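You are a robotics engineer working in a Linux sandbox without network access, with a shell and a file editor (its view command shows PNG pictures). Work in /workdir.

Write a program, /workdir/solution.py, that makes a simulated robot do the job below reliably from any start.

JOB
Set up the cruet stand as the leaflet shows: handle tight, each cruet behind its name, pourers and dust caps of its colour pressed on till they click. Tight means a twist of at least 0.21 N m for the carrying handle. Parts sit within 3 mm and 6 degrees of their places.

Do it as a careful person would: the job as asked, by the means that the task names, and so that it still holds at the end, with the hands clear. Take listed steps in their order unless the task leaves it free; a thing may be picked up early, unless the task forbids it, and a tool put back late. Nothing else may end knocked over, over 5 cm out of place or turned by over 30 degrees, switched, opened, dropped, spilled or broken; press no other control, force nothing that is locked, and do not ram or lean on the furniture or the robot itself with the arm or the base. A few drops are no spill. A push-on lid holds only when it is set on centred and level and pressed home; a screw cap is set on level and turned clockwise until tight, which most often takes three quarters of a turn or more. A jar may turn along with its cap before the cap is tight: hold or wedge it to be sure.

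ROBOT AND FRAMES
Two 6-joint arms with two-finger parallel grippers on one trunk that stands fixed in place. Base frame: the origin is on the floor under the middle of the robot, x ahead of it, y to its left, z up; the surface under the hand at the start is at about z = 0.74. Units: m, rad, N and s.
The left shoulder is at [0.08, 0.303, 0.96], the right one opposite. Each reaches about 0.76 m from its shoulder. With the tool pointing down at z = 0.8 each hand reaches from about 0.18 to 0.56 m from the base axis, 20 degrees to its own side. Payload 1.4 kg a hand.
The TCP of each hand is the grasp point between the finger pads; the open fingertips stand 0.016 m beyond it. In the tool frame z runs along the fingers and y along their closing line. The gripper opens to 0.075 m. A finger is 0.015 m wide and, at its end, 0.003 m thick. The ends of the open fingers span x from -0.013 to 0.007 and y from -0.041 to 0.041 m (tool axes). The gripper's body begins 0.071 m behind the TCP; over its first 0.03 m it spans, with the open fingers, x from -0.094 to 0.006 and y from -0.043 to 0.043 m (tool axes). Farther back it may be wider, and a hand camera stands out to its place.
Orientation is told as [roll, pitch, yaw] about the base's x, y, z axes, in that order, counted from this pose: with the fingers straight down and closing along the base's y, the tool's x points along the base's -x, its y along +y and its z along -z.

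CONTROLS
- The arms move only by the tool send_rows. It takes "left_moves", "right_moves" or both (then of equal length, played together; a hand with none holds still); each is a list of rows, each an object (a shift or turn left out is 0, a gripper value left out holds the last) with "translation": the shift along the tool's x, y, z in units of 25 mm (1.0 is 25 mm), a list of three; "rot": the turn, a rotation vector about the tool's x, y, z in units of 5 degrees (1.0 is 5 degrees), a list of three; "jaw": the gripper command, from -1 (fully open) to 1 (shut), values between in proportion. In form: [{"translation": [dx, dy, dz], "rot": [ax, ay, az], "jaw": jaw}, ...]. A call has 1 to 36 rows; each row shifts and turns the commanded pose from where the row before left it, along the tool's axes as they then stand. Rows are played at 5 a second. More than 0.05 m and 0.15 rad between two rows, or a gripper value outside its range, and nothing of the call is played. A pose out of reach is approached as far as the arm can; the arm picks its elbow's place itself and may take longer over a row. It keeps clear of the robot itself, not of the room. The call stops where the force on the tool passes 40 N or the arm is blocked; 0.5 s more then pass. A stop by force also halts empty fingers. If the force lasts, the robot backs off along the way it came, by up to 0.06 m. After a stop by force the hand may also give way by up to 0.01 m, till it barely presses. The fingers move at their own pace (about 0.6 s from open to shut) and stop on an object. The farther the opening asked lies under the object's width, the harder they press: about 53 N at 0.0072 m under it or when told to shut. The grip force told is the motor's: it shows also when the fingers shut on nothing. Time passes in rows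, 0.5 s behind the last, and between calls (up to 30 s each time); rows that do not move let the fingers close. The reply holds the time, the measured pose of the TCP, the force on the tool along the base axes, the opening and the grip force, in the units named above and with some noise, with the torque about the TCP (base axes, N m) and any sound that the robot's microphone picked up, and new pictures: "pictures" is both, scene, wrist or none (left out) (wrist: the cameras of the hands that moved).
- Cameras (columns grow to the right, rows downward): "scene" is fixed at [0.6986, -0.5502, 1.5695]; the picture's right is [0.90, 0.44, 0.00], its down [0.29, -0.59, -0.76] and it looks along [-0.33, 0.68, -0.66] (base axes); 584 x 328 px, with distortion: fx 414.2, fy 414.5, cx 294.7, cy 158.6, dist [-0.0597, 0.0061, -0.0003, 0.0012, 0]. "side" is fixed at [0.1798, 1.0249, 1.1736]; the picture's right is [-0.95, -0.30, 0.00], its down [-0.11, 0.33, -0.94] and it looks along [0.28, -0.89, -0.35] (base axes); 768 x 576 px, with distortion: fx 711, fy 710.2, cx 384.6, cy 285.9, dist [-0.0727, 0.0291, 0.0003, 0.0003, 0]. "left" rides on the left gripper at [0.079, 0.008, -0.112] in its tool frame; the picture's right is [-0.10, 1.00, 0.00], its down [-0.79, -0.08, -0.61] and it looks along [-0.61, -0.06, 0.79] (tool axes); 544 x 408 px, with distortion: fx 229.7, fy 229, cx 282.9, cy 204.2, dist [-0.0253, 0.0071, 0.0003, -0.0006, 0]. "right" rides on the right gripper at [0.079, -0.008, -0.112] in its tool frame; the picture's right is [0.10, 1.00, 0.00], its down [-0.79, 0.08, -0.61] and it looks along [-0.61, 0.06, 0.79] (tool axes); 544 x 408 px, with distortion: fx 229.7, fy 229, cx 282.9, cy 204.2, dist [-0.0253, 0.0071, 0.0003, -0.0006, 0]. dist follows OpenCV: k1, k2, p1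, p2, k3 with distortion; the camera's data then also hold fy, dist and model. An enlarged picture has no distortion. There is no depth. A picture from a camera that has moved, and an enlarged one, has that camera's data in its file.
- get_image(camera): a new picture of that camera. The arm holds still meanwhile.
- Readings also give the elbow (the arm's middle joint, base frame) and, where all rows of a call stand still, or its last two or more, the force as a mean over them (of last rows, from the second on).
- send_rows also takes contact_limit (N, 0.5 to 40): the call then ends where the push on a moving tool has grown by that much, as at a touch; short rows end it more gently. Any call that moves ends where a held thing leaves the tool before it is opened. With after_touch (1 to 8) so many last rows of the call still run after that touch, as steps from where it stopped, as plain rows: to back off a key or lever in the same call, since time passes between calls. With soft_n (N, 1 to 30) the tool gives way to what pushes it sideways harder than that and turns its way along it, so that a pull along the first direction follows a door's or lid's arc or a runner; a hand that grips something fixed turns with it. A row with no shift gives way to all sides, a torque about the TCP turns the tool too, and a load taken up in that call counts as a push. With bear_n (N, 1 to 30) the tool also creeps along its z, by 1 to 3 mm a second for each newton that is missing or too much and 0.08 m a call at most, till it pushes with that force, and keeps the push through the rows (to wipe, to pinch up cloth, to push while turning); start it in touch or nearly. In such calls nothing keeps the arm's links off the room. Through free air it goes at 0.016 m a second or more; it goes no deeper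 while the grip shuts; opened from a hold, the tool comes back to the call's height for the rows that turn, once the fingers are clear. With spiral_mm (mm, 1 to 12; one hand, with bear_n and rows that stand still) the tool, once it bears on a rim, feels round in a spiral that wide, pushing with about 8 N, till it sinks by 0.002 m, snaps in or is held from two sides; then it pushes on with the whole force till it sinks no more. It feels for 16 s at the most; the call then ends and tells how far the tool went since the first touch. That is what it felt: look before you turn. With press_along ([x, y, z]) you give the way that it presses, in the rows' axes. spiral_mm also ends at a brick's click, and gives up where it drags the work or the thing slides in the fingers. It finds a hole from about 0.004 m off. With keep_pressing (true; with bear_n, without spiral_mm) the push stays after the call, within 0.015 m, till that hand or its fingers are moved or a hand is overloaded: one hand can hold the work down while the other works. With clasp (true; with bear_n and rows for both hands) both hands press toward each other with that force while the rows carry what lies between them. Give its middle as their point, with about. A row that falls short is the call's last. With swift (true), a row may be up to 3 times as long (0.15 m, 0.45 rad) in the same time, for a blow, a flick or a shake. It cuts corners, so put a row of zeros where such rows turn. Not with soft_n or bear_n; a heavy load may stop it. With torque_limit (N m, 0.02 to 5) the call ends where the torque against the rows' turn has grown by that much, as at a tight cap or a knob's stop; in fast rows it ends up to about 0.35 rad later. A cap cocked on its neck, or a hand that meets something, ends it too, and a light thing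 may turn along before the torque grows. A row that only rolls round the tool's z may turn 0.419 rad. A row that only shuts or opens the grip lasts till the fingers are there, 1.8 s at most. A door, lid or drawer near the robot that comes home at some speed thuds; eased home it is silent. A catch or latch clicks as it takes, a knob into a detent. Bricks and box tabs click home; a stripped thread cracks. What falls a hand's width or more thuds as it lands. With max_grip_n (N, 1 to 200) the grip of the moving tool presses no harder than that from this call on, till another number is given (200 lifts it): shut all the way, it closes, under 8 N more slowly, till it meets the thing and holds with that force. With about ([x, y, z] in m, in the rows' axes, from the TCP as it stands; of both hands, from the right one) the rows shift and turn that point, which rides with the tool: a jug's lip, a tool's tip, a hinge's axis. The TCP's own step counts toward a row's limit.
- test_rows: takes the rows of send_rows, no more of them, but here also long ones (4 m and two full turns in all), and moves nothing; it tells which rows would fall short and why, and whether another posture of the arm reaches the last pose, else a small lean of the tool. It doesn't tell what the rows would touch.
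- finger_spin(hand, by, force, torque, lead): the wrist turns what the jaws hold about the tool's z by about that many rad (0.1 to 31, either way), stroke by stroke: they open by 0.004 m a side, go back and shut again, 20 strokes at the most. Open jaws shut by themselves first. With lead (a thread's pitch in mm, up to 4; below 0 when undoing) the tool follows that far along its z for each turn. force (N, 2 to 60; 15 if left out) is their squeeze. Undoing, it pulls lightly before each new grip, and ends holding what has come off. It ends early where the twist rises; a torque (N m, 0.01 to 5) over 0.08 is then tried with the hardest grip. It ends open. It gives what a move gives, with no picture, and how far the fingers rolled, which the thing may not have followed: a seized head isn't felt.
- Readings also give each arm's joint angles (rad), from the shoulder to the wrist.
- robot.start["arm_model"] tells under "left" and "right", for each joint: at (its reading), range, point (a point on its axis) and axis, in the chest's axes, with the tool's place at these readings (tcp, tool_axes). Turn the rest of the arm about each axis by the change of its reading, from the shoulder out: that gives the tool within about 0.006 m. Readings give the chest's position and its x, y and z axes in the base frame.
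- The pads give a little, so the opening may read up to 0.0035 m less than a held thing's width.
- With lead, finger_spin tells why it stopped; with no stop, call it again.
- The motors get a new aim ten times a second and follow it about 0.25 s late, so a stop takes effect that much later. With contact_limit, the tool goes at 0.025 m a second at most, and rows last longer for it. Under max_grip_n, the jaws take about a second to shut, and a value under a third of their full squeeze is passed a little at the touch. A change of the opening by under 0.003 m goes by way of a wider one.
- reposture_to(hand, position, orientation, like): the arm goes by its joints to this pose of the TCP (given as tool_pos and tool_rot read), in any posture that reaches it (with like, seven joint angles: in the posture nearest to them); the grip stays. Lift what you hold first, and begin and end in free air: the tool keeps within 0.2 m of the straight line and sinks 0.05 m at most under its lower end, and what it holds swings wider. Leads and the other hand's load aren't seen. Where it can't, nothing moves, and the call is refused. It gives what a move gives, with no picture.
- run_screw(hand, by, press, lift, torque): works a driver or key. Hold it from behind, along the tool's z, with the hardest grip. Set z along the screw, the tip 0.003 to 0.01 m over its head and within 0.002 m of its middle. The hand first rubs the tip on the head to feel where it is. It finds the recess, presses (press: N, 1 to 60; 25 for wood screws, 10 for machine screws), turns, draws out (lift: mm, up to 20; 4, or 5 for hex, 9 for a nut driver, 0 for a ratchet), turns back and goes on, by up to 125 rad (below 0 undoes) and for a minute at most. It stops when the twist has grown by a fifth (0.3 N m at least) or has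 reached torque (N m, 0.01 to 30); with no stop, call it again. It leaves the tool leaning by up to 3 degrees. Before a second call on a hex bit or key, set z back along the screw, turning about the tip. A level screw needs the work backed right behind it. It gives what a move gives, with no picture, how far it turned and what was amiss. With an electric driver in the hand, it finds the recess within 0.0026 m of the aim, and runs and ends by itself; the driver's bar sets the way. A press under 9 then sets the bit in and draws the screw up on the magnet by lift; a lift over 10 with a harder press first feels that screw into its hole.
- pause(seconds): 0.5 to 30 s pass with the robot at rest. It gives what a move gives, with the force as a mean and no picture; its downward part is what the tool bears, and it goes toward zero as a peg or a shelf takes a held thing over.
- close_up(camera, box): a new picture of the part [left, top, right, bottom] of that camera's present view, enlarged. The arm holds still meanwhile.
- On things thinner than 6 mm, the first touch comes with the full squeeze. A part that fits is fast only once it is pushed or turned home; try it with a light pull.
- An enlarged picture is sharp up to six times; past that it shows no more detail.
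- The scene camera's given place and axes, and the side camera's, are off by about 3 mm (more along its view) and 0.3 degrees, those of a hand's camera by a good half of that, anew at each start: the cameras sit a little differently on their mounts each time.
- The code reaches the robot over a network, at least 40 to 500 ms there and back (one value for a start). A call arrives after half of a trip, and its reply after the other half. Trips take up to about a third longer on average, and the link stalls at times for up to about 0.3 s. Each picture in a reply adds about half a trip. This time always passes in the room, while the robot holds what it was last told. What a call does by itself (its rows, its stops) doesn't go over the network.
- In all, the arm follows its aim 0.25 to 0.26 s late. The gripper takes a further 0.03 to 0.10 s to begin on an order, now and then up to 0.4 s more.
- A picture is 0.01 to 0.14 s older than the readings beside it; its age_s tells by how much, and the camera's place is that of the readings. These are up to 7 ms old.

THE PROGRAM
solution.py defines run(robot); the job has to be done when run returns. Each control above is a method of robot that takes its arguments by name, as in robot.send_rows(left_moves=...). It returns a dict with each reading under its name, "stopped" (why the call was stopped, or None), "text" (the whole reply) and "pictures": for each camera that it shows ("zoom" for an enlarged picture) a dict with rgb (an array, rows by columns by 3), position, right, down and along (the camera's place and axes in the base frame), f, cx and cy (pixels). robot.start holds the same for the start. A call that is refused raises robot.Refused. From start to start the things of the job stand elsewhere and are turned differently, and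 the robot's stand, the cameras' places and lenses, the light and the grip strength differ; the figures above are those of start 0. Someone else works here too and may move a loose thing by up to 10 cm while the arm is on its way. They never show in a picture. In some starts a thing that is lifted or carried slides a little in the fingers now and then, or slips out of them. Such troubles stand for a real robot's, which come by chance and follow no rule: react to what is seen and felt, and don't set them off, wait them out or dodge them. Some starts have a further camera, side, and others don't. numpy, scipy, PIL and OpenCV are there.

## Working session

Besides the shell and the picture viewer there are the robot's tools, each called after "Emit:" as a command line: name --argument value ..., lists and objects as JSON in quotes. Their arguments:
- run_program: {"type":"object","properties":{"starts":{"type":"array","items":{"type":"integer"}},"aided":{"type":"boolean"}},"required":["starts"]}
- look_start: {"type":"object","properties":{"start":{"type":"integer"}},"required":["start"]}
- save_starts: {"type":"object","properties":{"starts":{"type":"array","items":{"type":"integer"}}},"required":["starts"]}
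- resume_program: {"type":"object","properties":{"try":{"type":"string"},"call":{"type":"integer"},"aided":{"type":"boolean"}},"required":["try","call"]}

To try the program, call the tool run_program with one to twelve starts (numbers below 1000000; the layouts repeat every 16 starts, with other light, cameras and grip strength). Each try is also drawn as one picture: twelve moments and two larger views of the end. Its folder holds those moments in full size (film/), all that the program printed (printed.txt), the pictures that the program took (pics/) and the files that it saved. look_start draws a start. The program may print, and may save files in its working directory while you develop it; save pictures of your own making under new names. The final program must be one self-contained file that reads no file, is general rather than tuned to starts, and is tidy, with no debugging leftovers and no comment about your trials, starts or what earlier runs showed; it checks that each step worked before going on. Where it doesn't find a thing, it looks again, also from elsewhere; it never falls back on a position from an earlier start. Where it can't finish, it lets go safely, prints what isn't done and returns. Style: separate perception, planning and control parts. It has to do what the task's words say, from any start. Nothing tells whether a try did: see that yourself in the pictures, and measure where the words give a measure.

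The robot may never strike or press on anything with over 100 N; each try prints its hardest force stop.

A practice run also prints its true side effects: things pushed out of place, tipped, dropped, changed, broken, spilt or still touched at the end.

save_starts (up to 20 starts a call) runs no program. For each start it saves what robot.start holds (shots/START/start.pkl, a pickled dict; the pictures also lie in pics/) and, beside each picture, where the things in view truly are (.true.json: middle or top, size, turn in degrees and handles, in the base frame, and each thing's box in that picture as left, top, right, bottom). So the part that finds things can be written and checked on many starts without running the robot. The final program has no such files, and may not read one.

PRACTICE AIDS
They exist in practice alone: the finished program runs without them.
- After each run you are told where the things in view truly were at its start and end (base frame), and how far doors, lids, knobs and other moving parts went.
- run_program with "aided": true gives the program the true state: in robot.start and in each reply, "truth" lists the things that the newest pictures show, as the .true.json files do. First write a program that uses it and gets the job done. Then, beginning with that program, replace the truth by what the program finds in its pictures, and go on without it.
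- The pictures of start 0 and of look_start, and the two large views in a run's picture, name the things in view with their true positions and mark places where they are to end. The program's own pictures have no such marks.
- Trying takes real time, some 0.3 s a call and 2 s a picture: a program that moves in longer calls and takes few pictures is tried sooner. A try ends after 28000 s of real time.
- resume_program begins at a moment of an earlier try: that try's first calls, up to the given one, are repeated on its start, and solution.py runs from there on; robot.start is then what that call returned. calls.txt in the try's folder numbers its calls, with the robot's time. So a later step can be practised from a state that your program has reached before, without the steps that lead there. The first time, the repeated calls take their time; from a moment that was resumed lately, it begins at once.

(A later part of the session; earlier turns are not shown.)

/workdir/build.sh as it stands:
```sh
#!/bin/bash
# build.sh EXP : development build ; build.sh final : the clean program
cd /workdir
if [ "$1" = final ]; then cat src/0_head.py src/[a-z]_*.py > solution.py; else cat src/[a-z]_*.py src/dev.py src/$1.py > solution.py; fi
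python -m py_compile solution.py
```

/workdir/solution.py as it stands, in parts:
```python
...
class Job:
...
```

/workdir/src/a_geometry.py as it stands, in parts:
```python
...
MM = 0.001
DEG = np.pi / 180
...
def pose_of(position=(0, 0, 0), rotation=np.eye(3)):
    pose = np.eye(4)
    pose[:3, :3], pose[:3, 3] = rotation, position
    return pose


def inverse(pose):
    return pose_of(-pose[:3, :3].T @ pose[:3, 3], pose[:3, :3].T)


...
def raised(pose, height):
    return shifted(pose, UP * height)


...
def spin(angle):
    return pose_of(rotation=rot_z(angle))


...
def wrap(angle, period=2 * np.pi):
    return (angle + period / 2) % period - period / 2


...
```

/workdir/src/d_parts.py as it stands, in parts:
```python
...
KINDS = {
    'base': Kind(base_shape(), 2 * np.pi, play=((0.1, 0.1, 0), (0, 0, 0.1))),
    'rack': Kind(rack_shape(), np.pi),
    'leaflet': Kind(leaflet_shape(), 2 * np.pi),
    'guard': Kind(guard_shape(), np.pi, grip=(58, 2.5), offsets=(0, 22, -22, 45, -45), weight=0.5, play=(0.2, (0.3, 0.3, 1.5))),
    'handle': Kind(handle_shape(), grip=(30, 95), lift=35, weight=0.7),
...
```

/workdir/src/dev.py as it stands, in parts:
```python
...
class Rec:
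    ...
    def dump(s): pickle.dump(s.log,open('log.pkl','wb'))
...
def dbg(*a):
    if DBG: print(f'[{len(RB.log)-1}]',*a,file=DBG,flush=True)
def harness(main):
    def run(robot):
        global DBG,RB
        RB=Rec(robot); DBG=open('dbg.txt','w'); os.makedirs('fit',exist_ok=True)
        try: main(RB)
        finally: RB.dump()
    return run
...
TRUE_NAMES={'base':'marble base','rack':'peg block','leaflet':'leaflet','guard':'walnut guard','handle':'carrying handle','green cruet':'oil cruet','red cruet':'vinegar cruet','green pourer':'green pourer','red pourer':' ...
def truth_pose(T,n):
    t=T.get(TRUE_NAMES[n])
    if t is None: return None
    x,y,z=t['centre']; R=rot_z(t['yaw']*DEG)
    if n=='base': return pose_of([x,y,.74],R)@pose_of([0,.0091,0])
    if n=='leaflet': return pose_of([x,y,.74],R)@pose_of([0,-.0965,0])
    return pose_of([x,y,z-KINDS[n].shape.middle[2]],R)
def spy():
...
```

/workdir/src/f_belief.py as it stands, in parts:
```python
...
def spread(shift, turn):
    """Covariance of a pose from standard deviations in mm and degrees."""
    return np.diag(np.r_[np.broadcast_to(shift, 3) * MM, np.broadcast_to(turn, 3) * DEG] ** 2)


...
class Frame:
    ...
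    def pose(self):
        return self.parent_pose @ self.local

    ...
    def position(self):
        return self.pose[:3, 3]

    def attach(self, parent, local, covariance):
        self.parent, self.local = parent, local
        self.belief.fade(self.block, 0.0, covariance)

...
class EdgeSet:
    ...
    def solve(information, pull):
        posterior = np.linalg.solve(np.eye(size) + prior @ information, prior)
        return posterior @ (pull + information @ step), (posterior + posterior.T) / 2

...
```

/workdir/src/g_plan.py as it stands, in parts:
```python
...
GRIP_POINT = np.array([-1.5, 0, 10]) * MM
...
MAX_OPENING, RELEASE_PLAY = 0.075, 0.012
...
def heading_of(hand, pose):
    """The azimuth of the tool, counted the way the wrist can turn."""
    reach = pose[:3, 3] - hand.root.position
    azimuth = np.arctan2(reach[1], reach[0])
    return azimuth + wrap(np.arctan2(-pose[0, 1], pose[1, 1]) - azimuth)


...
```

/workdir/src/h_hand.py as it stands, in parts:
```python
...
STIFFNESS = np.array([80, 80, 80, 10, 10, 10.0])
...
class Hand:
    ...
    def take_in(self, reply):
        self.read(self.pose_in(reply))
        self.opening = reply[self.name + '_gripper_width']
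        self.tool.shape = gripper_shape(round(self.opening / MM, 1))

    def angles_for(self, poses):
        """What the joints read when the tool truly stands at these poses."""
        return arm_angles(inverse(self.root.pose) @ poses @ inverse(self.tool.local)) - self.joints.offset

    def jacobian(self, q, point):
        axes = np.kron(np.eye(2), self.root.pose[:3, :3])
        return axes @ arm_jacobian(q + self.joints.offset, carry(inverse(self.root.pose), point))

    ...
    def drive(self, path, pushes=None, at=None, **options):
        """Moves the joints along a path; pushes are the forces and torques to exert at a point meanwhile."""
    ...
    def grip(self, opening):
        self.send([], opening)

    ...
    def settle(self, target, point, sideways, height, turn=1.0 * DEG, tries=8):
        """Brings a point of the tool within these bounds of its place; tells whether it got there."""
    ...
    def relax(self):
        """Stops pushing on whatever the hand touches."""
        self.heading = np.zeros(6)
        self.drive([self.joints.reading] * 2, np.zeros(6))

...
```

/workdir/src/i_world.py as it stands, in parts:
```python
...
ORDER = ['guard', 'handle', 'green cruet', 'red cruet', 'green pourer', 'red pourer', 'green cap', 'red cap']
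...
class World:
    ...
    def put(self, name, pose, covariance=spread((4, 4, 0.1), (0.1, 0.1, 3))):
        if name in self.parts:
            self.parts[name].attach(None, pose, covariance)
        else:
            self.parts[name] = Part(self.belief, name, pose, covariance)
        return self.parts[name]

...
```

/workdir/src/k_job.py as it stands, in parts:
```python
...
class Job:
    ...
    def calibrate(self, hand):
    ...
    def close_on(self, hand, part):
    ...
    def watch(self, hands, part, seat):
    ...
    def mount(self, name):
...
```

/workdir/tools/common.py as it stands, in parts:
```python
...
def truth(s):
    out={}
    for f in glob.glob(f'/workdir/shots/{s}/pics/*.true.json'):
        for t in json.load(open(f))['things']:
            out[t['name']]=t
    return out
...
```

```bash
cd /workdir && cat > src/exp5.py <<'E'
def tinfo(hand):
    t=RB.truth['carrying handle']; b=RB.truth['marble base']; g=RB.truth['walnut guard']; r=RB.last
    return f"| handle {t['centre']} {t['yaw']} t{t['tilt']} base {b['centre'][:2]} {b['yaw']} guard {g['yaw']} M {r[hand.name+'_moment']} F {r[hand.name+'_force']} w {hand.opening} {hand.sounds}"
def twist(hand,part):
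    q=hand.joints.reading; tau=(hand.aim-hand.bias-hand.heading*hand.friction-q)*STIFFNESS; J=hand.jacobian(q,part.position).T
    N=np.diag((np.array([.25,.5,.35,.035,.025,.025]))**2); P=np.diag(np.array([1.5,1.5,3,.1,.1,1])**2)
    tau=tau-J[:,2]*part.kind.weight
    return P@J.T@np.linalg.solve(J@P@J.T+N,tau)
def screw(self,hand,part,seat,side,stroke):
    def around(angle,start): 
        c=pose_of(seat.pose[:3,3]); return c@spin(-angle)@inverse(c)@start
    first=hand.tool.pose; held=part.local; total=0
    def regrip():
        hand.relax(); drop=hand.tool.position[2]-first[2,3]
        self.watch([hand],part,seat); dbg('seen',(part.position-seat.pose[:3,3])*1000)
        part.attach(seat.host,inverse(seat.host.pose)@part.pose,spread(.3,.3)); hand.load=None
        hand.grip(part.kind.width+RELEASE_PLAY); dbg('opened',(hand.aim-hand.joints.reading)*1000,tinfo(hand))
        goal=pose_of(part.position,(seat.pose@side)[:3,:3])@inverse(held); now=hand.tool.pose
        back=wrap(heading_of(hand,goal)-heading_of(hand,now)-np.pi/2)+np.pi/2
        hand.drive(hand.angles_for(np.array([around(a,goal) for a in np.linspace(back,0,int(abs(back)/.12)+2)[1:]])))
        hand.settle(goal,GRIP_POINT,1.5*MM,1.5*MM,tries=3); self.close_on(hand,part); dbg('closed',tinfo(hand))
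    stopped=False
    for turn in range(12):
        start=hand.tool.pose; n=int(np.ceil(stroke/(25*DEG)))
        for k in range(n):
            dz=hand.tool.position[2]-start[2,3]
            poses=np.array([raised(around(a,start),dz) for a in np.linspace(k,k+1,9)[1:]*stroke/n])
            try: hand.drive(hand.angles_for(poses),[0,0,-3,0,0,0],part.position,torque_limit=.25)
            except Setback as e: dbg('STOP',e,hand.reply['text'][:200].replace('\n',' ; ')); stopped=True
            total+=stroke/n
            dbg('turn %.0f h %.1f'%(total/DEG,(part.position[2]-seat.pose[2,3])/MM),(hand.aim-hand.joints.reading)*1000,twist(hand,part),tinfo(hand))
            if stopped: break
        if stopped:
            q0=hand.joints.reading; RB.send_rows(**{hand.name+'_moves':[{}]*3}); hand.take_in(RB.last); dbg('still',(hand.joints.reading-q0)*1000,tinfo(hand))
            hand.grip(part.kind.width+RELEASE_PLAY); dbg('open',(hand.joints.reading-q0)*1000,tinfo(hand))
            r=RB.last; RB.reposture_to(hand=hand.name,position=r[hand.name+'_tool_pos'],orientation=r[hand.name+'_tool_rot']); q1=hand.joints.reading; hand.take_in(RB.last); hand.aim=q1; dbg('repostured',(hand.joints.reading-q1)*1000,tinfo(hand))
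            if 'cracks' in hand.sounds: return
            hand.grip(0)
        regrip()
        if stopped: break
    start=hand.tool.pose
    for k in range(1,17):
        hand.drive(hand.angles_for(around(k*2*DEG,start)[None]),[0,0,-3,0,0,0],part.position)
        dbg('fine %d'%(2*k),'%.1f'%(wrap(heading_of(hand,start)-heading_of(hand,hand.tool.pose))/DEG),(hand.aim-hand.joints.reading)*1000,twist(hand,part),tinfo(hand))
Job.screw=screw
def main(rb):
    spy(); W=World(rb); J=Job(W); T=dict(rb.truth)
    for n in KINDS:
        p=truth_pose(T,n)
        if p is not None: W.put(n,p)
    W.put('base',W.parts['base'].pose,spread((.4,.4,.01),(.01,.01,.4)))
    for h in W.hands: J.calibrate(h)
    for n in ORDER[:4]:
        for k in range(2):
            try: J.mount(n); break
            except Setback as e:
                dbg('SETBACK',e,rb.truth[TRUE_NAMES[n]],T[TRUE_NAMES[n]])
                if any(h.load for h in W.hands): return
                rb.get_image(camera='scene'); W.put(n,truth_pose(rb.truth,n))
        else: return
        rb.dump()
run=harness(main)
E
./build.sh exp5
```

```text
(no output)
```

Emit:
run_program --starts '[6,3]' --aided true

```text
start 6: the program ran to its end; ended at 555 s after 338 calls; force stops 0; side effects: none; picture: runs/009_start6/film.png
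truly, at the start (base frame, m): marble base middle [0.407, 0.118, 0.787], turned -84.0 degrees; walnut guard middle [0.275, 0.263, 0.746], turned -86.0 degrees; oil cruet middle [0.464, 0.301, 0.804], turned -49.0 degrees; vinegar cruet middle [0.402, 0.389, 0.804], turned -53.0 degrees; carrying handle middle [0.431, -0.182, 0.806], turned -108.0 degrees; green pourer middle [0.45, -0.125, 0.783], turned -108.0 degrees; green dust cap middle [0.264, -0.051, 0.751], turned -60.0 degrees; red pourer middle [0.467, -0.07, 0.783], turned -108.0 degrees; red dust cap middle [0.233, 0.001, 0.751], turned -67.0 degrees; peg block middle [0.449, -0.127, 0.754], turned -108.0 degrees; leaflet middle [0.619, 0.13, 0.873], turned -90.0 degrees
truly, at the end (base frame, m): marble base middle [0.398, 0.122, 0.787], turned -97.0 degrees; walnut guard middle [0.407, 0.121, 0.816], turned -97.0 degrees; oil cruet middle [0.412, 0.168, 0.82], turned -95.0 degrees; vinegar cruet middle [0.4, 0.075, 0.82], turned -45.0 degrees; carrying handle middle [0.407, 0.121, 0.882], turned -58.0 degrees; green pourer middle [0.449, -0.125, 0.783], turned -108.0 degrees; green dust cap middle [0.264, -0.051, 0.751], turned -60.0 degrees; red pourer middle [0.467, -0.07, 0.783], turned -108.0 degrees; red dust cap middle [0.233, 0.001, 0.751], turned -67.0 degrees; peg block middle [0.449, -0.127, 0.754], turned -108.0 degrees; leaflet middle [0.619, 0.13, 0.873], turned -90.0 degrees; long dark slat middle [0.335, -0.448, 0.749], turned -90.0 degrees; long dark slat middle [0.39, -0.448, 0.749], turned -90.0 degrees; green name slat middle [0.28, -0.448, 0.749], turned -90.0 degrees; long pale slat middle [0.445, -0.448, 0.749], turned -90.0 degrees; long dark slat middle [0.225, -0.448,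 0.749], turned -90.0 degrees

start 3: the program ran to its end; ended at 549 s after 317 calls; force stops 0; side effects: none; picture: runs/009_start3/film.png
truly, at the start (base frame, m): marble base middle [0.492, 0.035, 0.787], turned 84.0 degrees; walnut guard middle [0.367, 0.075, 0.746], turned 75.0 degrees; oil cruet middle [0.658, 0.215, 0.804], turned 160.0 degrees; vinegar cruet middle [0.567, 0.243, 0.804], turned -116.0 degrees; carrying handle middle [0.529, -0.28, 0.806], turned -101.0 degrees; green pourer middle [0.54, -0.221, 0.783], turned -101.0 degrees; green dust cap middle [0.432, -0.083, 0.751], turned -87.0 degrees; red pourer middle [0.55, -0.164, 0.783], turned -101.0 degrees; red dust cap middle [0.345, -0.215, 0.751], turned -130.0 degrees; peg block middle [0.539, -0.223, 0.754], turned -101.0 degrees; long dark slat middle [0.325, -0.548, 0.749], turned -90.0 degrees; green name slat middle [0.38, -0.548, 0.749], turned -90.0 degrees; long dark slat middle [0.435, -0.548, 0.749], turned -90.0 degrees; leaflet middle [0.717, -0.096, 0.873], turned -92.0 degrees; long dark slat middle [0.49, -0.548, 0.749], turned -90.0 degrees
truly, at the end (base frame, m): marble base middle [0.491, 0.035, 0.787], turned 83.0 degrees; walnut guard middle [0.482, 0.036, 0.816], turned 83.0 degrees; oil cruet middle [0.477, -0.01, 0.82], turned -106.0 degrees; vinegar cruet middle [0.488, 0.083, 0.82], turned -138.0 degrees; carrying handle middle [0.482, 0.037, 0.883], turned 27.0 degrees; green pourer middle [0.539, -0.221, 0.783], turned -101.0 degrees; green dust cap middle [0.432, -0.083, 0.751], turned -87.0 degrees; red pourer middle [0.55, -0.164, 0.783], turned -101.0 degrees; red dust cap middle [0.345, -0.215, 0.751], turned -130.0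 degrees; peg block middle [0.539, -0.223, 0.754], turned -101.0 degrees; leaflet middle [0.717, -0.096, 0.873], turned -92.0 degrees
```

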